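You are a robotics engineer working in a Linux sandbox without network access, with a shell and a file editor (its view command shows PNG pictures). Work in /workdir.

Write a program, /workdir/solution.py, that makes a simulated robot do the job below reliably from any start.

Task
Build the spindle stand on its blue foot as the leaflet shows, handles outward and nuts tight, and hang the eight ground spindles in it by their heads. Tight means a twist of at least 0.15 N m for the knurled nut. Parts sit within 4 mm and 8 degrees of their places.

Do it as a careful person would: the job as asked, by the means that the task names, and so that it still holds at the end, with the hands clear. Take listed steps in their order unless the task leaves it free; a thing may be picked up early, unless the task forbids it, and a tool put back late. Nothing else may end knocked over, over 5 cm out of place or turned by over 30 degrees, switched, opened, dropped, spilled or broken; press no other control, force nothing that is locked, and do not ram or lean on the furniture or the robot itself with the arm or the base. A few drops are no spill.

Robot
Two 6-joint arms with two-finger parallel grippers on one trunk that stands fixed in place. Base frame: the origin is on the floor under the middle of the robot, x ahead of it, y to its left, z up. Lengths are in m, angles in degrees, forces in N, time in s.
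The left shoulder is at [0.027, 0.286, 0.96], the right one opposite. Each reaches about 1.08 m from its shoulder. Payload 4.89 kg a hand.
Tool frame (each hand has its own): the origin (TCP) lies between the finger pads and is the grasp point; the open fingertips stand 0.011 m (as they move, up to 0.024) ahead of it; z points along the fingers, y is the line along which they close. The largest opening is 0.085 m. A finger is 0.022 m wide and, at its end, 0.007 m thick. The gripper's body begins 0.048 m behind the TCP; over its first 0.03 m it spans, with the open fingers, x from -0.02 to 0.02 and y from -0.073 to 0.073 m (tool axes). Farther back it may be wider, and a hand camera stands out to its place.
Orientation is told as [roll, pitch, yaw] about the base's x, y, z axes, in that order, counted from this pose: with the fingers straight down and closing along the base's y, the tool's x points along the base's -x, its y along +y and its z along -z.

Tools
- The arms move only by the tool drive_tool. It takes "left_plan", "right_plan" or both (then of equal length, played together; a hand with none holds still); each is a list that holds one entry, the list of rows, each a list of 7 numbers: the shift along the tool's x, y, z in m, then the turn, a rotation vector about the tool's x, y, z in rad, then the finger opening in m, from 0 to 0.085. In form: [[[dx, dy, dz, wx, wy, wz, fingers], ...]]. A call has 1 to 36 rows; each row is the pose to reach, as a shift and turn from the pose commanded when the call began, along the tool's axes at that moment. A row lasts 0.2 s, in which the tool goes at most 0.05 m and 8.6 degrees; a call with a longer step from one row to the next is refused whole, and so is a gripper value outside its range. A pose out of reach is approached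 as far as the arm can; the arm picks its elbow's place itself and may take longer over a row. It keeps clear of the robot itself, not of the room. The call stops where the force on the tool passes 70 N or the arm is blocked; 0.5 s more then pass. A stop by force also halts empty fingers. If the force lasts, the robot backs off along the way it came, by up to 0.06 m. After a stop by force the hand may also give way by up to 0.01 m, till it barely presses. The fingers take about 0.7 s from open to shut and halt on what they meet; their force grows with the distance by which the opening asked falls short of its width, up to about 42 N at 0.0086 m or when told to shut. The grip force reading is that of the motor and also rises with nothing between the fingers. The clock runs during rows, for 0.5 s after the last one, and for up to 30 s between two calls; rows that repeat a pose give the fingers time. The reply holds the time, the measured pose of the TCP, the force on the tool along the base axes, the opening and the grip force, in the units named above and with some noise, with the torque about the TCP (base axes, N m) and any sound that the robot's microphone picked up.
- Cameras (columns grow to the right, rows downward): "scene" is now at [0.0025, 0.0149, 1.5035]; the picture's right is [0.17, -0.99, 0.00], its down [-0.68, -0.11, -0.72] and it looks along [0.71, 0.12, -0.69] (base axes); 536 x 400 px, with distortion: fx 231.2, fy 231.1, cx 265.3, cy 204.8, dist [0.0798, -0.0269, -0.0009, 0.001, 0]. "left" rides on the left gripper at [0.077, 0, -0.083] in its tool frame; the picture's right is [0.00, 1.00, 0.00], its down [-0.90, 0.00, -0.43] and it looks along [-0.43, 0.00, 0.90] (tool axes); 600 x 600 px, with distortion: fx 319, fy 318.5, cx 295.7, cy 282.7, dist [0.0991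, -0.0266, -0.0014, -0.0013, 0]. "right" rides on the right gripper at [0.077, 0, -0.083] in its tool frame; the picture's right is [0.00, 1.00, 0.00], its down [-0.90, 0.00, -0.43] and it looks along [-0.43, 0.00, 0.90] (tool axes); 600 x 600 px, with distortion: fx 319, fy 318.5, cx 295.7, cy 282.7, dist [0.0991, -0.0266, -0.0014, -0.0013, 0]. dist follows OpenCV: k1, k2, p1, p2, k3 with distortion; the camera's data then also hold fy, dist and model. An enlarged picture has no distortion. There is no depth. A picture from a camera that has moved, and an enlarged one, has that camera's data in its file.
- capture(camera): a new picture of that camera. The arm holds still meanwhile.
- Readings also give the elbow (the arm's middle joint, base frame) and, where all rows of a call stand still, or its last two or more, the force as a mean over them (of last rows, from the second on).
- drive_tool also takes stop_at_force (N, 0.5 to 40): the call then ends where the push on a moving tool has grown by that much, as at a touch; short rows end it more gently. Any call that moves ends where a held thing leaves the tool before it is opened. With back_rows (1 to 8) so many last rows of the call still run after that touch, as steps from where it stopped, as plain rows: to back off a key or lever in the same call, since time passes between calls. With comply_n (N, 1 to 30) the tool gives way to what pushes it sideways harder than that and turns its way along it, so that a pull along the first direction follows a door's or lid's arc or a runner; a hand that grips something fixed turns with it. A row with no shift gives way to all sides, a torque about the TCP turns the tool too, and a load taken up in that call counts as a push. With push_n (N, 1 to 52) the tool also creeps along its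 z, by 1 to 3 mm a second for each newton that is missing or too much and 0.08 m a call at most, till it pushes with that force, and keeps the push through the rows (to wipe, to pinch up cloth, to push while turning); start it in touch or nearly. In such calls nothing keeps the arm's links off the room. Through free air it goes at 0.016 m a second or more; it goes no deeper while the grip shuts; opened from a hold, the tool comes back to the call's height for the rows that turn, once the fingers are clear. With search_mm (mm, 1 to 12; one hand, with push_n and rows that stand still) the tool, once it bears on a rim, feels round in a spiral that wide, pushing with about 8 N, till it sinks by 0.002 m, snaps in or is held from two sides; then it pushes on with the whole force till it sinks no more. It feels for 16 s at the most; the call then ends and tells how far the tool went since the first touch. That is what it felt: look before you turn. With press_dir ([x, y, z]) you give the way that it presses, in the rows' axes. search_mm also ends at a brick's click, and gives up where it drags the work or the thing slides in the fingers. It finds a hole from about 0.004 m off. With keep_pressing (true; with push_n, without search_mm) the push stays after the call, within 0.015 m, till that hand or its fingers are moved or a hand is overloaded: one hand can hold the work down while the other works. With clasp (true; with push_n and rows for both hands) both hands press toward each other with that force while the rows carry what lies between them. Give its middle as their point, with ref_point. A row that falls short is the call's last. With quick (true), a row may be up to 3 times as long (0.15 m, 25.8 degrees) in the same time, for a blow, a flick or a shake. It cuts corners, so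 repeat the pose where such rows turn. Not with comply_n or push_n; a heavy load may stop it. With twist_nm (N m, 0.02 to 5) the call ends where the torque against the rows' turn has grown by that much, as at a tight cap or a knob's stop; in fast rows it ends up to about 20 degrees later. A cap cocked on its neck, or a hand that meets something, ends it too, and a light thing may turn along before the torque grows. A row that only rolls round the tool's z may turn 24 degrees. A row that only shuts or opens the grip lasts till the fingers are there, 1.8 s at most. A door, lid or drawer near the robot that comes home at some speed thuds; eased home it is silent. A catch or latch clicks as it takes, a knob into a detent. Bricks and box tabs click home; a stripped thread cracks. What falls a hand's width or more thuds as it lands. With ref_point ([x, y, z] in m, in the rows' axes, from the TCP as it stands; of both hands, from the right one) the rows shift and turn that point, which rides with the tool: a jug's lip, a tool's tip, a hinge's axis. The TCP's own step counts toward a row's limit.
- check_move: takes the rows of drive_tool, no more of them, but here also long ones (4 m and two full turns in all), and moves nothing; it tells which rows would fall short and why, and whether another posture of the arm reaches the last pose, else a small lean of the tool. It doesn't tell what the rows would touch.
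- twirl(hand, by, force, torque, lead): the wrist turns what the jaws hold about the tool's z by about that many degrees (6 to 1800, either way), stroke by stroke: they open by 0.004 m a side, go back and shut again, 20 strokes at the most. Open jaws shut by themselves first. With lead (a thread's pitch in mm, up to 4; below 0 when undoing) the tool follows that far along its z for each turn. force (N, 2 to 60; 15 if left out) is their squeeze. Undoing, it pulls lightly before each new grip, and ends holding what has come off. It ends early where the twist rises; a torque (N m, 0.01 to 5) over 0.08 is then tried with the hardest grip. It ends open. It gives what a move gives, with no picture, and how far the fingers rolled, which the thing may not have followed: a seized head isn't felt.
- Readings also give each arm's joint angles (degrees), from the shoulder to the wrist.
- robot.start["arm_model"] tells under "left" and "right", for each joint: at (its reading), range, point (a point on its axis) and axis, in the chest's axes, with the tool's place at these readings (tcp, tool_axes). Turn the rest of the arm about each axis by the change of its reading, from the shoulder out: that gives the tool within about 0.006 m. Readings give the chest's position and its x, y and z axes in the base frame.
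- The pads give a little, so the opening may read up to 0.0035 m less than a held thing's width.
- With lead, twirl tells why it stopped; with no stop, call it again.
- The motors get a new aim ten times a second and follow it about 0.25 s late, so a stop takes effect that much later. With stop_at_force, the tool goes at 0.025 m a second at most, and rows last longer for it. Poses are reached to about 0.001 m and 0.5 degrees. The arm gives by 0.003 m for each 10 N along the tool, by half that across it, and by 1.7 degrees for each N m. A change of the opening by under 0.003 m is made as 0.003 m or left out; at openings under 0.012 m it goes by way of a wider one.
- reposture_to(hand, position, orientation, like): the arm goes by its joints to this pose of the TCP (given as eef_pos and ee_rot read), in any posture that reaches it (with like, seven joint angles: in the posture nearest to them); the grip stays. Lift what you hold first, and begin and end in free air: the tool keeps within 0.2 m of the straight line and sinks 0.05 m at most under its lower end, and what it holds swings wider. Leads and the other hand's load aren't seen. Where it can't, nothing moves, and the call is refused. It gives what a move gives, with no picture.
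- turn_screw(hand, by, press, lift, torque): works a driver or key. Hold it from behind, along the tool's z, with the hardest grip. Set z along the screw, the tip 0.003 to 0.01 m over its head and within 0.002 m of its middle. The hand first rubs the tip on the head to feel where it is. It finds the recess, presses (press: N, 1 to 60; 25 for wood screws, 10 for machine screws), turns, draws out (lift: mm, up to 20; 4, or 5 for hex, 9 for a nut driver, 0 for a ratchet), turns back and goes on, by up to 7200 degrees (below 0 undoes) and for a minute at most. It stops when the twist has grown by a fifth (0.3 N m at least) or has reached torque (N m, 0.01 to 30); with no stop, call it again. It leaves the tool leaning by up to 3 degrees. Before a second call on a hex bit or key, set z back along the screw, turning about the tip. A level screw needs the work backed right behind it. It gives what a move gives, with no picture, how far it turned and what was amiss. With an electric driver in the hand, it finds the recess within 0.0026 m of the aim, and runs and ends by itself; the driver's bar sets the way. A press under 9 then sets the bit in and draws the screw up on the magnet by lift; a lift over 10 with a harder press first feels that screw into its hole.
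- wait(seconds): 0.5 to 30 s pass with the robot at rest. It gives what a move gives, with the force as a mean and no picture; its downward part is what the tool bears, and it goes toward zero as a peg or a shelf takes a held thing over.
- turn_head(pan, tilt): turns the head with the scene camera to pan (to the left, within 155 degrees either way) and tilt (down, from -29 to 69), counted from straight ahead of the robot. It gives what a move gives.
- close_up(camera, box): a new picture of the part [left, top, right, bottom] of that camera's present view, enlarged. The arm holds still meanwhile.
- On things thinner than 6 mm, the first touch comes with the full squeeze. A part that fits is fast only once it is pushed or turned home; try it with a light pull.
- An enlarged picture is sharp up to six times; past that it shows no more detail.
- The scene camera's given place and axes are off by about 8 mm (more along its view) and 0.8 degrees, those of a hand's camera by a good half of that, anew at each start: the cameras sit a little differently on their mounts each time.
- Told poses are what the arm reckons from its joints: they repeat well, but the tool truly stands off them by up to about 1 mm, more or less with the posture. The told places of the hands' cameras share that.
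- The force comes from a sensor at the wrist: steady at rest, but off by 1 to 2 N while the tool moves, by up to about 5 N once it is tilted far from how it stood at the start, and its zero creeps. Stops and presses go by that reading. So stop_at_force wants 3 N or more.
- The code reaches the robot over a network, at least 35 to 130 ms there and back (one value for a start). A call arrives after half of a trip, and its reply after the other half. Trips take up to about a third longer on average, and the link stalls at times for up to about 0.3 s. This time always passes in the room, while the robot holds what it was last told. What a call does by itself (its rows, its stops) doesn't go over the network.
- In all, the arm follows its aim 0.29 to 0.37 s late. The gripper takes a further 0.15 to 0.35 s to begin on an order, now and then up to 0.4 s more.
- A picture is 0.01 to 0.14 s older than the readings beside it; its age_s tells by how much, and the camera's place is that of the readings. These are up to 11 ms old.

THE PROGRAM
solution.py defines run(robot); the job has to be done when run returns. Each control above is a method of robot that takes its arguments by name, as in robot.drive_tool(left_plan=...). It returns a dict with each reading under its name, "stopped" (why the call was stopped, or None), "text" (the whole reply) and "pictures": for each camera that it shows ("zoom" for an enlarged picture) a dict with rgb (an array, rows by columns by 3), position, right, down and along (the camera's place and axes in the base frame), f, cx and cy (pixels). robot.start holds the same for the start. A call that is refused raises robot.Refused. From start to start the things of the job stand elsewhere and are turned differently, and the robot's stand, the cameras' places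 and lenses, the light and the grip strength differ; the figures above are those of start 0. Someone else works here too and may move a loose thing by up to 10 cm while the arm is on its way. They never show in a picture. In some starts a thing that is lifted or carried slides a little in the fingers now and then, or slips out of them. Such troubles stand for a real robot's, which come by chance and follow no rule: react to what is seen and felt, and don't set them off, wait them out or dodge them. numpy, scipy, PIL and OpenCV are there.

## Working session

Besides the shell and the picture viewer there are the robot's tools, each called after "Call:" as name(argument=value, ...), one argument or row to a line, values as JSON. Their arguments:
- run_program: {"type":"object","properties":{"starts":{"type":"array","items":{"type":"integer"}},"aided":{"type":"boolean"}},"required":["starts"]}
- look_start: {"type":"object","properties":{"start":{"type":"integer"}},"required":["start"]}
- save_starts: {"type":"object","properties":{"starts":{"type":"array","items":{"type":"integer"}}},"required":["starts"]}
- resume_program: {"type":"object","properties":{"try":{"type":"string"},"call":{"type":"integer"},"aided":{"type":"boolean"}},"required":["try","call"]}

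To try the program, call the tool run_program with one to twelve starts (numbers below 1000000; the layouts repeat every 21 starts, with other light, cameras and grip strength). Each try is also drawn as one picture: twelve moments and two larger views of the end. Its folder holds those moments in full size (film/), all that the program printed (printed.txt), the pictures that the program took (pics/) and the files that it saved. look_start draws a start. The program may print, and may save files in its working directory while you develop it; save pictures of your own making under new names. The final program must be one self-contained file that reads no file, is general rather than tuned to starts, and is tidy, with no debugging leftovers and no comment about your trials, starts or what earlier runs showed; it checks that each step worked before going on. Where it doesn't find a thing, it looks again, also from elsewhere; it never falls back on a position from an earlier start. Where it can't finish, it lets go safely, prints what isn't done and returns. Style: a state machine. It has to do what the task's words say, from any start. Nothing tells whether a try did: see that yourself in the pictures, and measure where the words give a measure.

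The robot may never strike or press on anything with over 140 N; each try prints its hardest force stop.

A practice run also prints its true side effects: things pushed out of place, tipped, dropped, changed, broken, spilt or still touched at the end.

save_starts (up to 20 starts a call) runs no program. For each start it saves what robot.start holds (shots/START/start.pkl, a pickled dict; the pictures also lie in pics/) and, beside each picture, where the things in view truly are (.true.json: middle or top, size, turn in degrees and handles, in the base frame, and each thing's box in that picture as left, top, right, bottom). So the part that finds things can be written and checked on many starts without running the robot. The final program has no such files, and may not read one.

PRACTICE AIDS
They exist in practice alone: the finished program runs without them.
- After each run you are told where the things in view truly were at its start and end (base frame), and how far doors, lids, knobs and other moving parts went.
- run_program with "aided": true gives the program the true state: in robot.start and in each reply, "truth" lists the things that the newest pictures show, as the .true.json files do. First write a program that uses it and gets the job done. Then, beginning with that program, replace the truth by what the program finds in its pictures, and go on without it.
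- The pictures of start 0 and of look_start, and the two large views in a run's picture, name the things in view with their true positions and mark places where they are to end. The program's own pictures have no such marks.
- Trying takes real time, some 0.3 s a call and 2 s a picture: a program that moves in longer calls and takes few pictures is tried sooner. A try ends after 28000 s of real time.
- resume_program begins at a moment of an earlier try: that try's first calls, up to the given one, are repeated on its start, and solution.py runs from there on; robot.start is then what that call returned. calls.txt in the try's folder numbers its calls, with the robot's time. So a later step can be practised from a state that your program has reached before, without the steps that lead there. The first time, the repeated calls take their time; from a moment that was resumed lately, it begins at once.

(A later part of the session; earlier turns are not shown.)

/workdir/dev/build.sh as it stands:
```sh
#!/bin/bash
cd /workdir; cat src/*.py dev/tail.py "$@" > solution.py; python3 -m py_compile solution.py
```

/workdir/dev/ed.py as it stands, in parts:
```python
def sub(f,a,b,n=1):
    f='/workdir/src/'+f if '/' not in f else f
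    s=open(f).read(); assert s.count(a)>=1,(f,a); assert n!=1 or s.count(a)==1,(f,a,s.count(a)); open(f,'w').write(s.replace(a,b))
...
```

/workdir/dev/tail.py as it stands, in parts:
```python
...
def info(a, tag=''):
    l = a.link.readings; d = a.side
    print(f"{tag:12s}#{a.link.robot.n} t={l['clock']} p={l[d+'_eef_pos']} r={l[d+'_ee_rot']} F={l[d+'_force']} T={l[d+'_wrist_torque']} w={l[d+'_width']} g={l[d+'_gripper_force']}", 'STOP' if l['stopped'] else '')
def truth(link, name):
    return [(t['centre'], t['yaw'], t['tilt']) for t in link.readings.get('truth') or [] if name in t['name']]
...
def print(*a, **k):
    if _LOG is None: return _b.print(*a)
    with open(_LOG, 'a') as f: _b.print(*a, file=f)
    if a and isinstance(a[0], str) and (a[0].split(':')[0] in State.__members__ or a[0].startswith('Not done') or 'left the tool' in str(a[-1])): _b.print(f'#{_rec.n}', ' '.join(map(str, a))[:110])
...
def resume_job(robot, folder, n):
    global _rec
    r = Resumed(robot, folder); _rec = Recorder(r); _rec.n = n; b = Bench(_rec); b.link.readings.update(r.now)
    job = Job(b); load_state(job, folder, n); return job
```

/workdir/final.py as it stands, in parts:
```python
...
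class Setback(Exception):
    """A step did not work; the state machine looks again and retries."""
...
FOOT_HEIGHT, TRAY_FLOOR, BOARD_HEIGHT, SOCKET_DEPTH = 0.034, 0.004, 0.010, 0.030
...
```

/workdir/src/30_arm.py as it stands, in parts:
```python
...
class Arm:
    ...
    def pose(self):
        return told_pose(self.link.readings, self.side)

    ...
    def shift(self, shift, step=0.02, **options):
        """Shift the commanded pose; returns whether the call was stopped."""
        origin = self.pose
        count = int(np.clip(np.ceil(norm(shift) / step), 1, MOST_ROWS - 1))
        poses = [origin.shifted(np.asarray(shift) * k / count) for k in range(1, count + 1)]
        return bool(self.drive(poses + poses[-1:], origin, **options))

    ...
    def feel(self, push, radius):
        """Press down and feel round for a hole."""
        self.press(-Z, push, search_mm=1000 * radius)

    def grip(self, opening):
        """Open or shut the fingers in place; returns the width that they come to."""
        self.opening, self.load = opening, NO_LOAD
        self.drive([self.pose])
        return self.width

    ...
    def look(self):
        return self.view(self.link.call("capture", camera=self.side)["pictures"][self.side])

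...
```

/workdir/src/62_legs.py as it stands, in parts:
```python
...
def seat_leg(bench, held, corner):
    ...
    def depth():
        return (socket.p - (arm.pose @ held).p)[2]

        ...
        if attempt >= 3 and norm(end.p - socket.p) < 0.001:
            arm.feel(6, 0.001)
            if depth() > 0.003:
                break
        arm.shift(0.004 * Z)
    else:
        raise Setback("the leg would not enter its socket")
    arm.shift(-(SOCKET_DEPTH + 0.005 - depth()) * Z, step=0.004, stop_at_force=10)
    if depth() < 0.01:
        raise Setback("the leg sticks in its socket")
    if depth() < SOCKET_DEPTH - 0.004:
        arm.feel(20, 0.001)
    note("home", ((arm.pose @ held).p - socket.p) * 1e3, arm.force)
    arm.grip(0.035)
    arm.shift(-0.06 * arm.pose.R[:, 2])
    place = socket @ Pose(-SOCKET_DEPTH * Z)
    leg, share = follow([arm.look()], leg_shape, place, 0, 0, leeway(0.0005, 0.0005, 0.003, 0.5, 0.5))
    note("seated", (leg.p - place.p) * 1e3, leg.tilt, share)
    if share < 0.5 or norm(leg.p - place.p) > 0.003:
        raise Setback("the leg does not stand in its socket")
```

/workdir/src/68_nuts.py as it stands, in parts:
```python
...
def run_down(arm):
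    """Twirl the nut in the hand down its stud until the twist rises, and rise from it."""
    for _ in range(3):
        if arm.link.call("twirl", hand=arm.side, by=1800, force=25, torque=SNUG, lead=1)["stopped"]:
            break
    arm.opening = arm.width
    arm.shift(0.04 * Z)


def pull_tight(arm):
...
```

```bash
cd /workdir && grep -n "def feel" -A22 src/30_arm.py && python3 - <<'E'
exec(open('dev/ed.py').read())
sub('62_legs.py','''    if depth() < 0.01:
        raise Setback("the leg sticks in its socket")
    if depth() < SOCKET_DEPTH - 0.004:
        arm.feel(20, 0.001)
''','''    for _ in range(3):
        # A leg that leans a little binds on the way down; feeling round under a push frees it.
        if depth() < SOCKET_DEPTH - 0.004:
            arm.feel(20, 0.001)
    if depth() < 0.01:
        raise Setback("the leg sticks in its socket")
''')
E
sed -n 160,185p src/62_legs.py; grep -n "sticks" -B12 runs/044_start328/log.txt | head -60; sed -n 160,172p runs/044_start328/calls.txt
```

```text
231:    def feel(self, push, radius):
232-        """Press down and feel round for a hole."""
233-        self.press(-Z, push, search_mm=1000 * radius)
234-
235-    def grip(self, opening):
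236-        """Open or shut the fingers in place; returns the width that they come to."""
237-        self.opening, self.load = opening, NO_LOAD
238-        self.drive([self.pose])
239-        return self.width
240-
241-    def view(self, picture):
242-        return View(picture, self.mount, self.gains, self.pose, self.width)
243-
244-    def look(self):
245-        return self.view(self.link.call("capture", camera=self.side)["pictures"][self.side])
246-
247-    def camera(self):
248-        """The geometry of the camera's present view, without taking a picture."""
249-        first = self.link.robot.start
250-        moved = self.pose @ told_pose(first, self.side).inverse()
251-        picture = dict(first["pictures"][self.side])
252-        picture.update({name: moved.R @ picture[name] for name in ("right", "down", "along")},
253-                       position=moved(picture["position"]))
        held = arm.pose.inverse() @ end
        if attempt >= 3 and norm(end.p - socket.p) < 0.001:
            arm.feel(6, 0.001)
            if depth() > 0.003:
                break
        arm.shift(0.004 * Z)
    else:
        raise Setback("the leg would not enter its socket")
    arm.shift(-(SOCKET_DEPTH + 0.005 - depth()) * Z, step=0.004, stop_at_force=10)
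    for _ in range(3):
        # A leg that leans a little binds on the way down; feeling round under a push frees it.
        if depth() < SOCKET_DEPTH - 0.004:
            arm.feel(20, 0.001)
    if depth() < 0.01:
        raise Setback("the leg sticks in its socket")
    note("home", ((arm.pose @ held).p - socket.p) * 1e3, arm.force)
    arm.grip(0.035)
    arm.shift(-0.06 * arm.pose.R[:, 2])
    place = socket @ Pose(-SOCKET_DEPTH * Z)
    leg, share = follow([arm.look()], leg_shape, place, 0, 0, leeway(0.0005, 0.0005, 0.003, 0.5, 0.5))
    note("seated", (leg.p - place.p) * 1e3, leg.tilt, share)
    if share < 0.5 or norm(leg.p - place.p) > 0.003:
        raise Setback("the leg does not stand in its socket")
54-#140 leg in hand -1.0
55-#145 down [ -0.4031   0.3938 -11.7208] [-0.6 -1.6 -0.1]
56-#146 home [ -0.0767   0.4929 -29.0764] [-0.9 -1.6  1.3]
57-#149 seated [-0.0494  0.0575  0.5815] 0.0994 0.8704
58-== #149 FETCH_LEG t=240 real=252 cpu=21
59-#152 leg [-0.0124  0.2788  0.    ] 0.7963
60-#157 leg in hand 22.0
61-== #158 SEAT_LEG t=254 real=266 cpu=21
62-#161 leg in hand -1.0
63-#163 hover [0.3255 0.0738 0.    ] 0.9844
64-#163 leg in hand -1.0
65-#167 down [ 0.0326 -0.3838 -7.8247] [-0.3 -1.6 -0.8]
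66:#168 the leg sticks in its socket
67:SEAT_LEG: the leg sticks in its socket
160 259.3 s drive_tool
161 259.4 s capture
162 261.1 s drive_tool
163 261.2 s capture
164 262.7 s drive_tool
165 263.8 s drive_tool
166 264.9 s drive_tool
167 266.6 s drive_tool
168 267.9 s drive_tool
169 274.2 s drive_tool
170 274.8 s check_move
171 281.9 s drive_tool
172 282.1 s check_move
```

```bash
cd /workdir && cat > dev/r.py <<'E'
def run(robot):
    job = resume_job(robot, '044_start328', 168); b = job.bench; arm = b.left; arm.opening = 0
    info(arm, 'before')
    z0 = arm.pose.p[2]
    for k in range(3):
        if z0 - arm.pose.p[2] < 0.017:
            arm.feel(20, 0.001); info(arm, 'felt'); 
    arm.grip(0.035); arm.shift(-0.06 * arm.pose.R[:, 2]); arm.look()
    _b.print(open('log.txt').read(), truth(b.link, 'leg'), truth(b.link, 'foot'))
E
dev/build.sh dev/r.py; ls runs | tail -5
```

```text
044_start335
044_start336
044_start337
044_start338
045_start334
```

Call:
resume_program(
  try="044_start328",
  call=168,
  aided=true,
)

```text
start 328: the program ran to its end; ended at 278 s after 4 calls; force stops 0; side effects: none; picture: runs/046_start328/film.png
truly, at the start (base frame, m): stand foot middle [0.838, 0.186, 0.757], turned -176.0 degrees; hole plate middle [0.926, 0.584, 0.775], turned -92.0 degrees; lifting handle middle [0.694, 0.574, 0.754], turned 166.0 degrees; lifting handle middle [0.807, 0.477, 0.754], turned 10.0 degrees; stand leg middle [0.765, 0.01, 0.83], turned -90.0 degrees; stand leg middle [0.765, -0.05, 0.83], turned -90.0 degrees; stand leg middle [0.765, -0.11, 0.83], turned -90.0 degrees; stand leg middle [0.765, -0.17, 0.83], turned -90.0 degrees; ground spindle middle [0.885, 0.032, 0.772], turned -90.0 degrees; ground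 spindle middle [0.885, 0.0, 0.772], turned -90.0 degrees; ground spindle middle [0.885, -0.032, 0.772], turned -90.0 degrees; ground spindle middle [0.885, -0.064, 0.772], turned -90.0 degrees; ground spindle middle [0.885, -0.096, 0.772], turned -90.0 degrees; ground spindle middle [0.885, -0.128, 0.772], turned -90.0 degrees; ground spindle middle [0.885, -0.16, 0.772], turned -90.0 degrees; ground spindle middle [0.885, -0.192, 0.772], turned -90.0 degrees
truly, at the end (base frame, m): stand foot middle [0.761, 0.251, 0.757], turned -90.0 degrees; hole plate middle [0.926, 0.584, 0.775], turned -92.0 degrees; lifting handle middle [0.807, 0.477, 0.754], turned 10.0 degrees; stand leg middle [0.811, 0.346, 0.824], turned 0.0 degrees; stand leg middle [0.811, 0.156, 0.824], turned 0.0 degrees; stand leg middle [0.711, 0.347, 0.824], turned 0.0 degrees; stand leg middle [0.711, 0.157, 0.824], turned -90.0 degrees; ground spindle middle [0.885, 0.032, 0.772], turned -90.0 degrees; ground spindle middle [0.885, 0.0, 0.772], turned -90.0 degrees; ground spindle middle [0.885, -0.032, 0.772], turned -90.0 degrees; ground spindle middle [0.885, -0.064, 0.772], turned -90.0 degrees; ground spindle middle [0.885, -0.096, 0.772], turned -90.0 degrees; ground spindle middle [0.885, -0.128, 0.772], turned -90.0 degrees; ground spindle middle [0.885, -0.16, 0.772], turned -90.0 degrees; ground spindle middle [0.885, -0.192, 0.772], turned -90.0 degrees; knurled nut middle [0.685, 0.085, 0.748], turned -20.0 degrees
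before      #168 t=267.9 p=[0.7055, 0.1568, 0.8619] r=[0.5, -40.0, -0.7] F=[0.6, -1.6, -0.5] T=[0.1, -0.19, 0.12] w=0.012 g=27.8 STOP
   [169 drive_tool] the left tool went since the first touch: [0.0033, 0.0006, -0.0196] | stopped in row 2 (left hand): it sank and bears again, or is held from two sides; the commanded pose is now the measured one
felt        #169 t=275.0 p=[0.7085, 0.1573, 0.842] r=[0.0, -38.9, -0.2] F=[-0.8, -1.5, 1.2] T=[0.1, -0.14, 0.11] w=0.012 g=27.4 STOP
 [([0.811, 0.346, 0.824], 0.0, 0), ([0.811, 0.156, 0.824], 0.0, 0), ([0.711, 0.347, 0.824], 0.0, 0), ([0.711, 0.157, 0.824], -90.0, 0)] [([0.761, 0.251, 0.757], -90.0, 0)]
```

```bash
cd /workdir && python3 dev/final.py && cp final.py solution.py && cp final.py final_047.py && wc -l solution.py && python3 -c "import ast;ast.parse(open('solution.py').read())" && diff final_041.py solution.py; grep -n "note(\|open(\|truth" solution.py | head
```

```text
unused in socket_shape {'eye'}
unused in block_shape {'eye'}
unused in hole_shape {'eye'}
unused in plate_shape {'eye'}
unused in head_face {'eye'}
never used: set()
undefined: set()
long lines: [] lines 3181
3181 solution.py
1704c1704
<         raise Setback("the foot stuck")
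---
>         raise Setback(f"the foot did not get all the way: {stopped}")
1877a1878,1881
>     for _ in range(3):
>         # A leg that leans a little binds on the way down; feeling round under a push frees it.
>         if depth() < SOCKET_DEPTH - 0.004:
>             arm.feel(20, 0.001)
1880,1881d1883
<     if depth() < SOCKET_DEPTH - 0.004:
<         arm.feel(20, 0.001)
1560:def ways_into_the_open(bench, things, pose):
1579:    tips, ways = box_corners(0.011, 0.007, fingertip_lead(0), fingertip_lead(0)), ways_into_the_open(bench, things, pose)
```

Call:
run_program(
  starts=[348,349,350,351,352,353,354,355,356,357,358,359],
)

```text
start 348: the program ran to its end; ended at 1849 s after 749 calls; force stops 0; side effects: none; picture: runs/047_start348/film.png
truly, at the start (base frame, m): stand foot middle [0.711, 0.136, 0.757], turned 14.0 degrees; hole plate middle [0.804, 0.453, 0.775], turned -86.0 degrees; lifting handle middle [0.594, 0.546, 0.754], turned 14.0 degrees; lifting handle middle [0.658, 0.401, 0.754], turned 136.0 degrees; stand leg middle [0.651, -0.092, 0.83], turned -80.0 degrees; stand leg middle [0.661, -0.151, 0.83], turned -80.0 degrees; stand leg middle [0.671, -0.21, 0.83], turned -80.0 degrees; stand leg middle [0.681, -0.269, 0.83], turned -80.0 degrees; ground spindle middle [0.766, -0.05, 0.772], turned -80.0 degrees; ground spindle middle [0.771, -0.081, 0.772], turned -80.0 degrees; ground spindle middle [0.777, -0.113, 0.772], turned -80.0 degrees; ground spindle middle [0.782, -0.145, 0.772], turned -80.0 degrees; ground spindle middle [0.787, -0.176, 0.772], turned -80.0 degrees; ground spindle middle [0.793, -0.208, 0.772], turned -80.0 degrees; ground spindle middle [0.798, -0.239, 0.772], turned -80.0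 degrees; ground spindle middle [0.803, -0.271, 0.772], turned -80.0 degrees
truly, at the end (base frame, m): stand foot middle [0.661, 0.137, 0.757], turned 98.0 degrees; hole plate middle [0.661, 0.137, 0.877], turned -82.0 degrees; lifting handle middle [0.676, 0.028, 0.884], turned -82.0 degrees; lifting handle middle [0.645, 0.247, 0.884], turned 98.0 degrees; stand leg middle [0.696, 0.238, 0.824], turned 7.0 degrees; stand leg middle [0.597, 0.224, 0.824], turned 6.0 degrees; stand leg middle [0.625, 0.036, 0.824], turned -83.0 degrees; ground spindle middle [0.675, 0.194, 0.836], turned 11.0 degrees; ground spindle middle [0.681, 0.158, 0.836], turned 8.0 degrees; ground spindle middle [0.685, 0.123, 0.836], turned 8.0 degrees; ground spindle middle [0.691, 0.087, 0.836], turned 8.0 degrees; ground spindle middle [0.631, 0.188, 0.836], turned 9.0 degrees; ground spindle middle [0.637, 0.152, 0.836], turned 7.0 degrees; ground spindle middle [0.642, 0.117, 0.836], turned 8.0 degrees; ground spindle middle [0.647, 0.08, 0.836], turned 8.0 degrees; knurled nut middle [0.696, 0.238, 0.897], turned 163.0 degrees

start 349: the program ran to its end; ended at 2055 s after 837 calls; force stops 0; side effects: none; picture: runs/047_start349/film.png
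truly, at the start (base frame, m): stand foot middle [0.838, 0.186, 0.757], turned -176.0 degrees; hole plate middle [0.926, 0.584, 0.775], turned -92.0 degrees; lifting handle middle [0.694, 0.574, 0.754], turned 166.0 degrees; lifting handle middle [0.807, 0.477, 0.754], turned 10.0 degrees; stand leg middle [0.765, 0.01, 0.83], turned -90.0 degrees; stand leg middle [0.765, -0.05, 0.83], turned -90.0 degrees; stand leg middle [0.765, -0.11, 0.83], turned -90.0 degrees; stand leg middle [0.765, -0.17, 0.83], turned -90.0 degrees; ground spindle middle [0.885, 0.032, 0.772], turned -90.0 degrees; ground spindle middle [0.885, 0.0, 0.772], turned -90.0 degrees; ground spindle middle [0.885, -0.032, 0.772], turned -90.0 degrees; ground spindle middle [0.885, -0.064, 0.772], turned -90.0 degrees; ground spindle middle [0.885, -0.096, 0.772], turned -90.0 degrees; ground spindle middle [0.885, -0.128, 0.772], turned -90.0 degrees; ground spindle middle [0.885, -0.16, 0.772], turned -90.0 degrees; ground spindle middle [0.885, -0.192, 0.772], turned -90.0 degrees
truly, at the end (base frame, m): stand foot middle [0.762, 0.255, 0.757], turned -90.0 degrees; hole plate middle [0.762, 0.254, 0.877], turned -90.0 degrees; lifting handle middle [0.763, 0.365, 0.884], turned 91.0 degrees; lifting handle middle [0.762, 0.144, 0.884], turned -90.0 degrees; stand leg middle [0.812, 0.349, 0.824], turned -1.0 degrees; stand leg middle [0.713, 0.35, 0.824], turned 0.0 degrees; stand leg middle [0.712, 0.16, 0.824], turned -91.0 degrees; ground spindle middle [0.785, 0.309, 0.836], turned 9.0 degrees; ground spindle middle [0.784, 0.272, 0.836], turned -8.0 degrees; ground spindle middle [0.785, 0.236, 0.836], turned 9.0 degrees; ground spindle middle [0.785, 0.201, 0.836], turned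 8.0 degrees; ground spindle middle [0.741, 0.309, 0.836], turned 10.0 degrees; ground spindle middle [0.74, 0.272, 0.836], turned -6.0 degrees; ground spindle middle [0.741, 0.236, 0.836], turned 9.0 degrees; ground spindle middle [0.74, 0.201, 0.836], turned -11.0 degrees; knurled nut middle [0.812, 0.349, 0.897], turned 85.0 degrees

start 350: the program ran to its end; ended at 1849 s after 751 calls; force stops 0; side effects: none; picture: runs/047_start350/film.png
truly, at the start (base frame, m): stand foot middle [0.743, 0.229, 0.757], turned -84.0 degrees; hole plate middle [0.9, 0.576, 0.775], turned -85.0 degrees; lifting handle middle [0.723, 0.653, 0.754], turned 51.0 degrees; lifting handle middle [0.811, 0.493, 0.754], turned 172.0 degrees; stand leg middle [0.708, 0.023, 0.83], turned -96.0 degrees; stand leg middle [0.702, -0.037, 0.83], turned -96.0 degrees; stand leg middle [0.696, -0.097, 0.83], turned -96.0 degrees; stand leg middle [0.69, -0.156, 0.83], turned -96.0 degrees; ground spindle middle [0.829, 0.032, 0.772], turned -96.0 degrees; ground spindle middle [0.826, 0.001, 0.772], turned -96.0 degrees; ground spindle middle [0.823, -0.031, 0.772], turned -96.0 degrees; ground spindle middle [0.82, -0.063, 0.772], turned -96.0 degrees; ground spindle middle [0.816, -0.095, 0.772], turned -96.0 degrees; ground spindle middle [0.813, -0.127, 0.772], turned -96.0 degrees; ground spindle middle [0.81, -0.159, 0.772], turned -96.0 degrees; ground spindle middle [0.807, -0.19, 0.772], turned -96.0 degrees
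truly, at the end (base frame, m): stand foot middle [0.756, 0.245, 0.757], turned -90.0 degrees; hole plate middle [0.756, 0.244, 0.877], turned -90.0 degrees; lifting handle middle [0.756, 0.355, 0.884], turned 90.0 degrees; lifting handle middle [0.755, 0.134, 0.884], turned -90.0 degrees; stand leg middle [0.807, 0.339, 0.824], turned -2.0 degrees; stand leg middle [0.707, 0.34, 0.824], turned -2.0 degrees; stand leg middle [0.705, 0.15, 0.824], turned -92.0 degrees; ground spindle middle [0.778, 0.297, 0.836], turned 3.0 degrees; ground spindle middle [0.778, 0.262, 0.836], turned 2.0 degrees; ground spindle middle [0.778, 0.225, 0.836], turned 2.0 degrees; ground spindle middle [0.778, 0.189, 0.836], turned 4.0 degrees; ground spindle middle [0.735, 0.299, 0.836], turned 4.0 degrees; ground spindle middle [0.735, 0.262, 0.836], turned 1.0 degrees; ground spindle middle [0.734, 0.226, 0.836], turned -2.0 degrees; ground spindle middle [0.734, 0.19, 0.836], turned 1.0 degrees; knurled nut middle [0.807, 0.339, 0.897], turned -121.0 degrees

start 351: the program ran to its end; ended at 1910 s after 775 calls; force stops 0; side effects: none; picture: runs/047_start351/film.png
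truly, at the start (base frame, m): stand foot middle [0.715, 0.264, 0.757], turned 109.0 degrees; hole plate middle [0.886, 0.594, 0.775], turned -86.0 degrees; lifting handle middle [0.735, 0.697, 0.754], turned -59.0 degrees; lifting handle middle [0.719, 0.509, 0.754], turned 169.0 degrees; stand leg middle [0.726, 0.047, 0.83], turned -92.0 degrees; stand leg middle [0.724, -0.013, 0.83], turned -92.0 degrees; stand leg middle [0.722, -0.073, 0.83], turned -92.0 degrees; stand leg middle [0.72, -0.133, 0.83], turned -92.0 degrees; ground spindle middle [0.847, 0.065, 0.772], turned -92.0 degrees; ground spindle middle [0.845, 0.033, 0.772], turned -92.0 degrees; ground spindle middle [0.844, 0.001, 0.772], turned -92.0 degrees; ground spindle middle [0.843, -0.031, 0.772], turned -92.0 degrees; ground spindle middle [0.842, -0.063, 0.772], turned -92.0 degrees; ground spindle middle [0.841, -0.095, 0.772], turned -92.0 degrees; ground spindle middle [0.84, -0.127, 0.772], turned -92.0 degrees; ground spindle middle [0.839, -0.159, 0.772], turned -92.0 degrees
truly, at the end (base frame, m): stand foot middle [0.756, 0.272, 0.757], turned 90.0 degrees; hole plate middle [0.755, 0.271, 0.877], turned -90.0 degrees; lifting handle middle [0.755, 0.161, 0.884], turned -90.0 degrees; lifting handle middle [0.756, 0.383, 0.884], turned 90.0 degrees; stand leg middle [0.806, 0.367, 0.824], turned -2.0 degrees; stand leg middle [0.805, 0.177, 0.824], turned -2.0 degrees; stand leg middle [0.706, 0.367, 0.824], turned -2.0 degrees; stand leg middle [0.705, 0.177, 0.824], turned -92.0 degrees; ground spindle middle [0.778, 0.325, 0.836], turned 7.0 degrees; ground spindle middle [0.778, 0.29, 0.836], turned 1.0 degrees; ground spindle middle [0.778, 0.253, 0.836], turned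 1.0 degrees; ground spindle middle [0.778, 0.218, 0.836], turned 0.0 degrees; ground spindle middle [0.733, 0.326, 0.836], turned 0.0 degrees; ground spindle middle [0.734, 0.29, 0.836], turned 1.0 degrees; ground spindle middle [0.734, 0.254, 0.836], turned -3.0 degrees; ground spindle middle [0.734, 0.217, 0.836], turned 3.0 degrees

start 352: the program ran to its end; ended at 2130 s after 891 calls; force stops 0; side effects: none; picture: runs/047_start352/film.png
truly, at the start (base frame, m): stand foot middle [0.816, 0.163, 0.757], turned -87.0 degrees; hole plate middle [0.905, 0.515, 0.775], turned -79.0 degrees; lifting handle middle [0.751, 0.615, 0.754], turned 132.0 degrees; lifting handle middle [0.814, 0.407, 0.754], turned -154.0 degrees; stand leg middle [0.788, -0.038, 0.83], turned -96.0 degrees; stand leg middle [0.783, -0.098, 0.83], turned -96.0 degrees; stand leg middle [0.777, -0.158, 0.83], turned -96.0 degrees; stand leg middle [0.771, -0.217, 0.83], turned -96.0 degrees; ground spindle middle [0.91, -0.028, 0.772], turned -96.0 degrees; ground spindle middle [0.907, -0.06, 0.772], turned -96.0 degrees; ground spindle middle [0.904, -0.092, 0.772], turned -96.0 degrees; ground spindle middle [0.901, -0.124, 0.772], turned -96.0 degrees; ground spindle middle [0.897, -0.156, 0.772], turned -96.0 degrees; ground spindle middle [0.894, -0.188, 0.772], turned -96.0 degrees; ground spindle middle [0.891, -0.219, 0.772], turned -96.0 degrees; ground spindle middle [0.888, -0.251, 0.772], turned -96.0 degrees
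truly, at the end (base frame, m): stand foot middle [0.746, 0.182, 0.757], turned -90.0 degrees; hole plate middle [0.746, 0.182, 0.877], turned -90.0 degrees; lifting handle middle [0.746, 0.071, 0.884], turned -90.0 degrees; lifting handle middle [0.745, 0.292, 0.884], turned 90.0 degrees; stand leg middle [0.795, 0.277, 0.824], turned -1.0 degrees; stand leg middle [0.695, 0.276, 0.824], turned -2.0 degrees; stand leg middle [0.696, 0.086, 0.824], turned -91.0 degrees; ground spindle middle [0.767, 0.236, 0.836], turned -8.0 degrees; ground spindle middle [0.768, 0.2, 0.836], turned -5.0 degrees; ground spindle middle [0.768, 0.164, 0.836], turned -6.0 degrees; ground spindle middle [0.768, 0.127, 0.836], turned -3.0 degrees; ground spindle middle [0.724, 0.235, 0.836], turned -4.0 degrees; ground spindle middle [0.724, 0.2, 0.836], turned -3.0 degrees; ground spindle middle [0.724, 0.164, 0.836], turned -4.0 degrees; ground spindle middle [0.724, 0.127, 0.836], turned -5.0 degrees; knurled nut middle [0.795, 0.277, 0.897], turned 11.0 degrees
FETCH_NUT: the nut is no longer where it was

start 353: the program ran to its end; ended at 1958 s after 848 calls; force stops 0; side effects: none; picture: runs/047_start353/film.png
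truly, at the start (base frame, m): stand foot middle [0.69, 0.083, 0.757], turned 167.0 degrees; hole plate middle [0.803, 0.461, 0.775], turned -98.0 degrees; lifting handle middle [0.674, 0.535, 0.754], turned 171.0 degrees; lifting handle middle [0.654, 0.344, 0.754], turned 166.0 degrees; stand leg middle [0.676, -0.099, 0.83], turned -88.0 degrees; stand leg middle [0.678, -0.159, 0.83], turned -88.0 degrees; stand leg middle [0.681, -0.219, 0.83], turned -88.0 degrees; stand leg middle [0.683, -0.279, 0.83], turned -88.0 degrees; ground spindle middle [0.795, -0.072, 0.772], turned -88.0 degrees; ground spindle middle [0.796, -0.104, 0.772], turned -88.0 degrees; ground spindle middle [0.797, -0.136, 0.772], turned -88.0 degrees; ground spindle middle [0.799, -0.168, 0.772], turned -88.0 degrees; ground spindle middle [0.8, -0.2, 0.772], turned -88.0 degrees; ground spindle middle [0.801, -0.232, 0.772], turned -88.0 degrees; ground spindle middle [0.803, -0.264, 0.772], turned -88.0 degrees; ground spindle middle [0.804, -0.296, 0.772], turned -88.0 degrees
truly, at the end (base frame, m): stand foot middle [0.674, 0.122, 0.757], turned 91.0 degrees; hole plate middle [0.674, 0.121, 0.877], turned -88.0 degrees; lifting handle middle [0.677, 0.011, 0.884], turned -89.0 degrees; lifting handle middle [0.671, 0.232, 0.884], turned 92.0 degrees; stand leg middle [0.722, 0.218, 0.824], turned 0.0 degrees; stand leg middle [0.726, 0.029, 0.824], turned 1.0 degrees; stand leg middle [0.622, 0.216, 0.824], turned 1.0 degrees; stand leg middle [0.627, 0.026, 0.824], turned -90.0 degrees; ground spindle middle [0.694, 0.176, 0.836], turned 1.0 degrees; ground spindle middle [0.696, 0.141, 0.836], turned 3.0 degrees; ground spindle middle [0.697, 0.104, 0.836], turned 0.0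 degrees; ground spindle middle [0.698, 0.068, 0.836], turned 0.0 degrees; ground spindle middle [0.651, 0.175, 0.836], turned -2.0 degrees; ground spindle middle [0.652, 0.139, 0.836], turned -3.0 degrees; ground spindle middle [0.653, 0.103, 0.836], turned 2.0 degrees; ground spindle middle [0.654, 0.067, 0.836], turned -2.0 degrees

start 354: the program ran to its end; ended at 415 s after 240 calls; force stops 0; side effects: none; picture: runs/047_start354/film.png
truly, at the start (base frame, m): stand foot middle [0.848, 0.126, 0.757], turned 87.0 degrees; hole plate middle [0.884, 0.431, 0.775], turned -86.0 degrees; lifting handle middle [0.76, 0.561, 0.754], turned 3.0 degrees; lifting handle middle [0.764, 0.416, 0.754], turned 129.0 degrees; stand leg middle [0.761, -0.078, 0.83], turned -87.0 degrees; stand leg middle [0.764, -0.138, 0.83], turned -87.0 degrees; stand leg middle [0.767, -0.198, 0.83], turned -87.0 degrees; stand leg middle [0.77, -0.258, 0.83], turned -87.0 degrees; ground spindle middle [0.88, -0.05, 0.772], turned -87.0 degrees; ground spindle middle [0.882, -0.082, 0.772], turned -87.0 degrees; ground spindle middle [0.883, -0.114, 0.772], turned -87.0 degrees; ground spindle middle [0.885, -0.146, 0.772], turned -87.0 degrees; ground spindle middle [0.886, -0.178, 0.772], turned -87.0 degrees; ground spindle middle [0.888, -0.21, 0.772], turned -87.0 degrees; ground spindle middle [0.889, -0.242, 0.772], turned -87.0 degrees; ground spindle middle [0.89, -0.274, 0.772], turned -87.0 degrees
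truly, at the end (base frame, m): stand foot middle [0.75, 0.132, 0.757], turned 90.0 degrees; hole plate middle [0.884, 0.431, 0.775], turned -86.0 degrees; lifting handle middle [0.76, 0.561, 0.754], turned 3.0 degrees; lifting handle middle [0.764, 0.416, 0.754], turned 129.0 degrees; stand leg middle [0.761, -0.078, 0.83], turned -87.0 degrees; stand leg middle [0.764, -0.138, 0.83], turned -87.0 degrees; stand leg middle [0.767, -0.198, 0.83], turned -87.0 degrees; stand leg middle [0.77, -0.258, 0.83], turned -87.0 degrees; ground spindle middle [0.88, -0.05, 0.772], turned -87.0 degrees; ground spindle middle [0.882, -0.082, 0.772], turned -87.0 degrees; ground spindle middle [0.883, -0.114, 0.772], turned -87.0 degrees; ground spindle middle [0.885, -0.146, 0.772], turned -87.0 degrees; ground spindle middle [0.886, -0.178, 0.772], turned -87.0 degrees; ground spindle middle [0.888, -0.21, 0.772], turned -87.0 degrees; ground spindle middle [0.889, -0.242, 0.772], turned -87.0 degrees; ground spindle middle [0.89, -0.274, 0.772], turned -87.0 degrees
FETCH_LEG: the leg is no longer where it was
FETCH_LEG: the leg is no longer where it was
FETCH_LEG: the leg is no longer where it was
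FETCH_LEG: the leg is no longer where it was
FETCH_LEG: the leg is no longer where it was
FETCH_LEG: the leg is no longer where it was
FETCH_LEG: the leg is no longer where it was
FETCH_LEG: the leg is no longer where it was
Not done: 4 x leg, 1 x plate, 2 x handle, 4 x nut, 8 x spindle

start 355: the program ran to its end; ended at 2034 s after 843 calls; force stops 0; side effects: none; picture: runs/047_start355/film.png
truly, at the start (base frame, m): stand foot middle [0.83, 0.175, 0.757], turned 9.0 degrees; hole plate middle [0.964, 0.551, 0.775], turned -86.0 degrees; lifting handle middle [0.803, 0.599, 0.754], turned -81.0 degrees; lifting handle middle [0.867, 0.447, 0.754], turned 5.0 degrees; stand leg middle [0.793, -0.048, 0.83], turned -90.0 degrees; stand leg middle [0.793, -0.108, 0.83], turned -90.0 degrees; stand leg middle [0.792, -0.168, 0.83], turned -90.0 degrees; stand leg middle [0.792, -0.228, 0.83], turned -90.0 degrees; ground spindle middle [0.913, -0.026, 0.772], turned -90.0 degrees; ground spindle middle [0.913, -0.058, 0.772], turned -90.0 degrees; ground spindle middle [0.913, -0.09, 0.772], turned -90.0 degrees; ground spindle middle [0.913, -0.122, 0.772], turned -90.0 degrees; ground spindle middle [0.912, -0.154, 0.772], turned -90.0 degrees; ground spindle middle [0.912, -0.186, 0.772], turned -90.0 degrees; ground spindle middle [0.912, -0.218, 0.772], turned -90.0 degrees; ground spindle middle [0.912, -0.25, 0.772], turned -90.0 degrees
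truly, at the end (base frame, m): stand foot middle [0.738, 0.197, 0.757], turned 90.0 degrees; hole plate middle [0.738, 0.196, 0.877], turned -90.0 degrees; lifting handle middle [0.739, 0.307, 0.884], turned 90.0 degrees; lifting handle middle [0.738, 0.086, 0.884], turned -90.0 degrees; stand leg middle [0.788, 0.292, 0.824], turned -1.0 degrees; stand leg middle [0.688, 0.292, 0.824], turned -1.0 degrees; stand leg middle [0.688, 0.102, 0.824], turned -92.0 degrees; ground spindle middle [0.76, 0.25, 0.836], turned 5.0 degrees; ground spindle middle [0.761, 0.214, 0.836], turned 2.0 degrees; ground spindle middle [0.761, 0.178, 0.836], turned 2.0 degrees; ground spindle middle [0.76, 0.142, 0.836], turned 3.0 degrees; ground spindle middle [0.717, 0.251, 0.836], turned -3.0 degrees; ground spindle middle [0.717, 0.214, 0.836], turned -2.0 degrees; ground spindle middle [0.716, 0.178, 0.836], turned -4.0 degrees; ground spindle middle [0.716, 0.142, 0.836], turned -3.0 degrees; knurled nut middle [0.788, 0.292, 0.897], turned 32.0 degrees
SEAT_LEG: the leg does not stand in its socket

start 356: the program ran to its end; ended at 2002 s after 849 calls; force stops 0; side effects: none; picture: runs/047_start356/film.png
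truly, at the start (base frame, m): stand foot middle [0.753, 0.111, 0.757], turned -151.0 degrees; hole plate middle [0.835, 0.467, 0.775], turned -84.0 degrees; lifting handle middle [0.676, 0.521, 0.754], turned -118.0 degrees; lifting handle middle [0.7, 0.354, 0.754], turned -41.0 degrees; stand leg middle [0.723, -0.09, 0.83], turned -88.0 degrees; stand leg middle [0.725, -0.15, 0.83], turned -88.0 degrees; stand leg middle [0.727, -0.21, 0.83], turned -88.0 degrees; stand leg middle [0.729, -0.27, 0.83], turned -88.0 degrees; ground spindle middle [0.842, -0.064, 0.772], turned -88.0 degrees; ground spindle middle [0.843, -0.096, 0.772], turned -88.0 degrees; ground spindle middle [0.844, -0.128, 0.772], turned -88.0 degrees; ground spindle middle [0.845, -0.16, 0.772], turned -88.0 degrees; ground spindle middle [0.846, -0.192, 0.772], turned -88.0 degrees; ground spindle middle [0.848, -0.224, 0.772], turned -88.0 degrees; ground spindle middle [0.849, -0.256, 0.772], turned -88.0 degrees; ground spindle middle [0.85, -0.288, 0.772], turned -88.0 degrees
truly, at the end (base frame, m): stand foot middle [0.724, 0.131, 0.757], turned -91.0 degrees; hole plate middle [0.724, 0.131, 0.877], turned -91.0 degrees; lifting handle middle [0.725, 0.242, 0.884], turned 89.0 degrees; lifting handle middle [0.722, 0.02, 0.884], turned -90.0 degrees; stand leg middle [0.775, 0.225, 0.824], turned -2.0 degrees; stand leg middle [0.773, 0.035, 0.824], turned -2.0 degrees; stand leg middle [0.676, 0.226, 0.824], turned -2.0 degrees; stand leg middle [0.673, 0.036, 0.824], turned -93.0 degrees; ground spindle middle [0.746, 0.185, 0.836], turned 6.0 degrees; ground spindle middle [0.746, 0.149, 0.836], turned 6.0 degrees; ground spindle middle [0.746, 0.112, 0.836], turned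 6.0 degrees; ground spindle middle [0.746, 0.076, 0.836], turned 2.0 degrees; ground spindle middle [0.703, 0.185, 0.836], turned 6.0 degrees; ground spindle middle [0.703, 0.15, 0.836], turned 2.0 degrees; ground spindle middle [0.702, 0.113, 0.836], turned 0.0 degrees; ground spindle middle [0.701, 0.078, 0.836], turned 1.0 degrees

start 357: the program ran to its end; ended at 1849 s after 775 calls; force stops 0; side effects: none; picture: runs/047_start357/film.png
truly, at the start (base frame, m): stand foot middle [0.812, 0.118, 0.757], turned -110.0 degrees; hole plate middle [0.883, 0.45, 0.775], turned -84.0 degrees; lifting handle middle [0.703, 0.542, 0.754], turned -136.0 degrees; lifting handle middle [0.737, 0.363, 0.754], turned -84.0 degrees; stand leg middle [0.77, -0.094, 0.83], turned -89.0 degrees; stand leg middle [0.772, -0.154, 0.83], turned -89.0 degrees; stand leg middle [0.773, -0.214, 0.83], turned -89.0 degrees; stand leg middle [0.775, -0.274, 0.83], turned -89.0 degrees; ground spindle middle [0.89, -0.069, 0.772], turned -89.0 degrees; ground spindle middle [0.89, -0.101, 0.772], turned -89.0 degrees; ground spindle middle [0.891, -0.133, 0.772], turned -89.0 degrees; ground spindle middle [0.892, -0.165, 0.772], turned -89.0 degrees; ground spindle middle [0.893, -0.197, 0.772], turned -89.0 degrees; ground spindle middle [0.893, -0.229, 0.772], turned -89.0 degrees; ground spindle middle [0.894, -0.261, 0.772], turned -89.0 degrees; ground spindle middle [0.895, -0.293, 0.772], turned -89.0 degrees
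truly, at the end (base frame, m): stand foot middle [0.74, 0.122, 0.757], turned -90.0 degrees; hole plate middle [0.74, 0.123, 0.877], turned -90.0 degrees; lifting handle middle [0.739, 0.233, 0.884], turned 90.0 degrees; lifting handle middle [0.74, 0.011, 0.884], turned -90.0 degrees; stand leg middle [0.79, 0.217, 0.824], turned -1.0 degrees; stand leg middle [0.791, 0.027, 0.824], turned -1.0 degrees; stand leg middle [0.69, 0.216, 0.824], turned -1.0 degrees; stand leg middle [0.691, 0.027, 0.824], turned -91.0 degrees; ground spindle middle [0.762, 0.176, 0.836], turned 1.0 degrees; ground spindle middle [0.762, 0.14, 0.836], turned 0.0 degrees; ground spindle middle [0.762, 0.105, 0.836], turned 0.0 degrees; ground spindle middle [0.762, 0.068, 0.836], turned 0.0 degrees; ground spindle middle [0.718, 0.176, 0.836], turned 0.0 degrees; ground spindle middle [0.717, 0.141, 0.836], turned -1.0 degrees; ground spindle middle [0.717, 0.105, 0.836], turned -4.0 degrees; ground spindle middle [0.717, 0.069, 0.836], turned -3.0 degrees

start 358: the program ran to its end; ended at 2090 s after 858 calls; force stops 0; side effects: none; picture: runs/047_start358/film.png
truly, at the start (base frame, m): stand foot middle [0.782, 0.113, 0.757], turned 154.0 degrees; hole plate middle [0.846, 0.438, 0.775], turned -86.0 degrees; lifting handle middle [0.637, 0.563, 0.754], turned -140.0 degrees; lifting handle middle [0.714, 0.402, 0.754], turned -82.0 degrees; stand leg middle [0.715, -0.09, 0.83], turned -90.0 degrees; stand leg middle [0.715, -0.15, 0.83], turned -90.0 degrees; stand leg middle [0.715, -0.21, 0.83], turned -90.0 degrees; stand leg middle [0.715, -0.27, 0.83], turned -90.0 degrees; ground spindle middle [0.835, -0.068, 0.772], turned -90.0 degrees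; ground spindle middle [0.835, -0.1, 0.772], turned -90.0 degrees; ground spindle middle [0.835, -0.132, 0.772], turned -90.0 degrees; ground spindle middle [0.835, -0.164, 0.772], turned -90.0 degrees; ground spindle middle [0.835, -0.196, 0.772], turned -90.0 degrees; ground spindle middle [0.835, -0.228, 0.772], turned -90.0 degrees; ground spindle middle [0.835, -0.26, 0.772], turned -90.0 degrees; ground spindle middle [0.835, -0.292, 0.772], turned -90.0 degrees
truly, at the end (base frame, m): stand foot middle [0.708, 0.124, 0.757], turned 90.0 degrees; hole plate middle [0.708, 0.123, 0.877], turned -90.0 degrees; lifting handle middle [0.709, 0.234, 0.884], turned 90.0 degrees; lifting handle middle [0.708, 0.013, 0.884], turned -90.0 degrees; stand leg middle [0.759, 0.219, 0.824], turned -2.0 degrees; stand leg middle [0.758, 0.029, 0.824], turned -1.0 degrees; stand leg middle [0.659, 0.219, 0.824], turned 0.0 degrees; stand leg middle [0.658, 0.029, 0.824], turned -92.0 degrees; ground spindle middle [0.73, 0.177, 0.836], turned 9.0 degrees; ground spindle middle [0.73, 0.142, 0.836], turned -6.0 degrees; ground spindle middle [0.73, 0.105, 0.836], turned 7.0 degrees; ground spindle middle [0.731, 0.069, 0.836], turned 6.0 degrees; ground spindle middle [0.686, 0.177, 0.836], turned -7.0 degrees; ground spindle middle [0.686, 0.141, 0.836], turned -6.0 degrees; ground spindle middle [0.686, 0.106, 0.836], turned -6.0 degrees; ground spindle middle [0.687, 0.069, 0.836], turned -7.0 degrees
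FETCH_NUT: the nut is no longer where it was

start 359: the program ran to its end; ended at 1991 s after 821 calls; force stops 0; side effects: none; picture: runs/047_start359/film.png
truly, at the start (base frame, m): stand foot middle [0.805, 0.167, 0.757], turned 117.0 degrees; hole plate middle [0.881, 0.471, 0.775], turned -90.0 degrees; lifting handle middle [0.695, 0.621, 0.753], turned 175.0 degrees; lifting handle middle [0.726, 0.401, 0.754], turned -90.0 degrees; stand leg middle [0.794, -0.057, 0.83], turned -93.0 degrees; stand leg middle [0.792, -0.116, 0.83], turned -93.0 degrees; stand leg middle [0.789, -0.176, 0.83], turned -93.0 degrees; stand leg middle [0.786, -0.236, 0.83], turned -93.0 degrees; ground spindle middle [0.915, -0.04, 0.772], turned -93.0 degrees; ground spindle middle [0.914, -0.072, 0.772], turned -93.0 degrees; ground spindle middle [0.912, -0.104, 0.772], turned -93.0 degrees; ground spindle middle [0.909, -0.168, 0.772], turned -93.0 degrees; ground spindle middle [0.908, -0.2, 0.772], turned -93.0 degrees; ground spindle middle [0.906, -0.232, 0.772], turned -93.0 degrees; ground spindle middle [0.905, -0.264, 0.772], turned -93.0 degrees; knurled nut middle [0.682, -0.027, 0.751], turned 82.0 degrees
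truly, at the end (base frame, m): stand foot middle [0.74, 0.165, 0.757], turned 91.0 degrees; hole plate middle [0.74, 0.164, 0.877], turned -89.0 degrees; lifting handle middle [0.738, 0.275, 0.884], turned 91.0 degrees; lifting handle middle [0.742, 0.054, 0.884], turned -89.0 degrees; stand leg middle [0.789, 0.26, 0.824], turned 0.0 degrees; stand leg middle [0.791, 0.071, 0.824], turned 0.0 degrees; stand leg middle [0.689, 0.259, 0.824], turned -1.0 degrees; stand leg middle [0.691, 0.069, 0.824], turned -91.0 degrees; ground spindle middle [0.762, 0.219, 0.836], turned -3.0 degrees; ground spindle middle [0.763, 0.183, 0.836], turned -2.0 degrees; ground spindle middle [0.763, 0.147, 0.836], turned -2.0 degrees; ground spindle middle [0.764, 0.111, 0.836], turned -3.0 degrees; ground spindle middle [0.718, 0.219, 0.836], turned -3.0 degrees; ground spindle middle [0.718, 0.182, 0.836], turned -3.0 degrees; ground spindle middle [0.719, 0.146, 0.836], turned -2.0 degrees; ground spindle middle [0.72, 0.111, 0.836], turned -5.0 degrees
```

```bash
cd /workdir && sed -n 1,119p src/62_legs.py; ls runs/047_start354/pics | head -100 | tr '\n' ' '; head -80 runs/047_start354/calls.txt | tr '\n' ';'
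```

```text
# ---------------------------------------------------------------- step 2: the legs

LEG_SLIDE = 0.03


def leg_end(eye):
    """A leg's lower end: its outline and the lower edges of the faces that are turned to the eye."""
    faces = [out for out in (X, -X, Y, -Y) if eye @ out > 0.02]
    runs = [0.005 * np.cross(Z, out) for out in faces]
    return joined([bar_outline(eye, 0.006, 0.001, 0.02, 12),
                   *(segment(0.0057 * out - run, 0.0057 * out + run, out - Z, 10, -1) for out, run in zip(faces, runs))])


def leg_sides(eye):
    return bar_outline(eye, 0.006, 0.002, 0.04, 20)


def held_leg(eye):
    return joined([leg_end(eye), leg_shape(eye)])


def leg_slide(view, leg, face):
    """How far a leg has slid down: to where the plain face that it turns to the camera ends."""
    run = np.arange(0.03, -0.09, -0.001)
    strip = 0.006 * face + run[:, None, None] * Z + np.linspace(-0.003, 0.003, 5)[None, :, None] * np.cross(Z, face)
    colours = sample(view.smooth(1), view.project(leg(strip)))
    change = contrast(colours[:-4], colours[4:], 0, colours[:10].mean()).mean(1)
    first = int(np.argmax(change > 0.07))
    return -run[first + change[first:first + 3].argmax() + 2]


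def leg_in_hand(view, leg):
    """Measure the leg in the fingers; that it has slid up in them counts only if its end shows there."""
    face = max((X, -X, Y, -Y), key=lambda out: out @ leg.inverse()(view.pose.p))
    leg = scan([view], leg_sides, leg, (0.004, 0), step=0.0005, axes=(np.cross(Z, face), face, Z))
    slide = leg_slide(view, leg, face)
    slid = leg @ Pose(-slide * Z)
    gain = agreement([view], leg_end, slid, 0.001) - agreement([view], leg_end, leg, 0.001)
    if slide > 0.004 or slide < -0.004 and gain > 0.1:
        leg = slid
    note("leg in hand", slide * 1e3)
    return refine([view], held_leg, leg, leeway(0.001, 0.001, 0.002, 1, 1), (0.002, 0.0015, 0.001))


def find_legs(bench):
    """Find the legs that stand in the rack, with the left camera."""
    missing, shares = len(CORNERS) - len(bench.legs_in), []
    for view in bench.views(bench.left, bench.rack([0.02, 0, 0.06]), 0.33):
        guess = Pose(at_height(bench.rack.p, bench.top + BOARD_HEIGHT), bench.rack.R)
        rack, share = follow([view], rack_shape, guess, 0.018, 3, leeway(0.002, 0.002, yaw=1))
        if share > 0.3:
            bench.rack = rack
            shares.append([agreement([view], leg_shape, rack @ slot, 0.001) for slot in LEG_SLOTS])
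            note("legs", rack.p, rack.yaw, share, np.array(shares[-1]))
            if (np.max(shares, 0) > 0.65).sum() >= missing:
                break
    if not shares:
        raise Setback("the rack is no longer where it was")
    best = np.max(shares, 0)
    bench.standing_legs = [bench.rack @ LEG_SLOTS[k] for k in sorted(np.argsort(-best)[:missing]) if best[k] > 0.55]


def leg_grasp(bench, leg):
    """A grasp on a standing leg, with the hand leaning no more than its reach needs."""
    for lean, height, head in product(range(40, 66, 5), (0.07, 0.085, 0.1), (0, -90)):
        axes = tool_axes(leg.yaw + head, lean)
        grasp = Pose(leg(height * Z) - 0.008 * axes[:, 2], axes)
        before = grasp.shifted(-0.045 * axes[:, 2])
        lowest = grasp.shifted(-0.006 * Z)
        if (bench.allows(bench.left, grasp, grasp.shifted(0.04 * Z))
                and room([lowest, before], 0.035, bench.all_things(bench.left)).min() > 0.008
                and lowest(CAMERA)[2] > bench.stand.p[2] + 0.034):
            return grasp
    raise Setback("the leg is out of reach")


def carry_leg(arm, held):
    """See how the leg sits in the fingers now, and leave room under it for sliding; returns its pose in the hand."""
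    check_hold(arm, LEG_SIDE, "leg")
    held = arm.pose.inverse() @ leg_in_hand(arm.look(), arm.pose @ held)
    arm.load = held(rod_points(LEG_LENGTH + LEG_SLIDE) - LEG_SLIDE * Z)
    return held


def fetch_leg(bench):
    """Take the nearest leg from the rack; returns its pose in the hand."""
    arm = bench.left
    leg = bench.standing_legs.pop(0)
    grasp = leg_grasp(bench, leg)
    bench.go(arm, grasp.shifted(-0.045 * grasp.R[:, 2]), 0.035)
    seen, share = follow([arm.look()], leg_shape, leg, 0, 0, leeway(0.0005, 0.001))
    note("leg", (seen.p - leg.p) * 1e3, share)
    if share < 0.4:
        raise Setback("the leg is no longer where it was")
    take(arm, grasp.shifted(seen.p - leg.p), 0.04, LEG_SIDE)
    held = arm.pose.inverse() @ seen
    lift(arm, (BLOCK_HEIGHT + LEG_SLIDE + 0.015) * Z, "leg")
    slid = carry_leg(arm, held)
    if norm(slid.p - held.p) > 0.005:
        lift(arm, norm(slid.p - held.p) * Z, "leg")
    return slid


def fetch_lying_leg(bench, leg):
    """Take a leg that lies flat as it will be held over its socket; returns its pose in the hand, or None."""
    arm = bench.left
    seat = bench.stand @ leg_place(first_missing(range(len(CORNERS)), bench.legs_in)) @ Pose(np.zeros(3), about(Z, 90))
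    ways = list(product((0.095, 0.105), (65, 60), (-0.001, 0.002), [0]))
    for grasp, hold, width in rod_grasps(bench, arm, LEG, leg, ways if abs(leg.tilt - 90) < 3 else []):
        if bench.allows(arm, seat @ hold) and room([seat @ hold], 0.035, bench.all_things(arm))[0] > 0.002:
            note("lying leg", hold.p, grasp.R[:, 2])
            held = take_rod(bench, arm, LEG, grasp, hold, width)
            arm.load = held(rod_points(LEG_LENGTH + LEG_SLIDE) - LEG_SLIDE * Z)
            return held
    return None


000_left.json 000_left.png 000_right.json 000_right.png 000_scene.json 000_scene.png 004_left.json 004_left.png 011_right.json 011_right.png 017_left.json 017_left.png 021_left.json 021_left.png 025_left.json 025_left.png 029_left.json 029_left.png 032_left.json 032_left.png 036_left.json 036_left.png 040_left.json 040_left.png 043_left.json 043_left.png 047_left.json 047_left.png 060_left.json 060_left.png 067_right.json 067_right.png 071_right.json 071_right.png 075_right.json 075_right.png 079_right.json 079_right.png 082_right.json 082_right.png 086_right.json 086_right.png 092_left.json 092_left.png 096_left.json 096_left.png 103_right.json 103_right.png 109_left.json 109_left.png 112_left.json 112_left.png 115_left.json 115_left.png 119_left.json 119_left.png 122_left.json 122_left.png 129_right.json 129_right.png 135_left.json 135_left.png 138_left.json 138_left.png 142_left.json 142_left.png 145_left.json 145_left.png 148_left.json 148_left.png 155_right.json 155_right.png 161_left.json 161_left.png 164_left.json 164_left.png 167_left.json 167_left.png 170_left.json 170_left.png 174_left.json 174_left.png 181_right.json 181_right.png 186_left.json 186_left.png 189_left.json 189_left.png 192_left.json 192_left.png 196_left.json 196_left.png 199_left.json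 199_left.png 206_right.json 206_right.png 211_left.json 211_left.png 215_left.json 215_left.png 1 0.1 s check_move;2 2.5 s drive_tool;3 4.5 s drive_tool;4 4.7 s capture;5 6.0 s check_move;6 9.2 s drive_tool;7 9.4 s check_move;8 12.8 s drive_tool;9 12.9 s capture;10 13.2 s check_move;11 16.6 s drive_tool;12 16.8 s check_move;13 21.8 s drive_tool;14 21.9 s capture;15 23.4 s check_move;16 28.4 s drive_tool;17 28.5 s capture;18 29.8 s check_move;19 34.8 s drive_tool;20 34.9 s capture;21 36.4 s check_move;22 41.4 s drive_tool;23 41.5 s capture;24 42.8 s check_move;25 46.0 s drive_tool;26 46.1 s capture;27 47.4 s check_move;28 50.6 s drive_tool;29 50.7 s capture;30 52.2 s check_move;31 55.4 s drive_tool;32 55.5 s capture;33 56.9 s check_move;34 59.0 s drive_tool;35 59.2 s capture;36 59.7 s check_move;37 62.9 s drive_tool;38 63.0 s capture;39 64.3 s drive_tool;40 65.5 s drive_tool;41 67.9 s drive_tool;42 70.1 s drive_tool;43 78.1 s drive_tool;44 80.0 s drive_tool;45 81.5 s drive_tool;46 81.8 s check_move;47 85.1 s drive_tool;48 85.2 s capture;49 86.7 s check_move;50 90.5 s drive_tool;51 90.7 s check_move;52 95.7 s drive_tool;53 95.8 s capture;54 97.4 s check_move;55 102.4 s drive_tool;56 102.5 s capture;57 104.0 s check_move;58 109.0 s drive_tool;59 109.1 s capture;60 110.5 s check_move;61 115.5 s drive_tool;62 115.6 s capture;63 117.0 s check_move;64 120.2 s drive_tool;65 120.3 s capture;66 121.7 s check_move;67 124.9 s drive_tool;68 125.0 s capture;69 126.5 s check_move;70 131.1 s drive_tool;71 131.3 s check_move;72 135.8 s drive_tool;73 136.0 s capture;74 137.5 s check_move;75 141.1 s drive_tool;76 141.2 s capture;77 147.7 s drive_tool;78 147.8 s check_move;79 152.0 s drive_tool;80 152.2 s check_move;
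```

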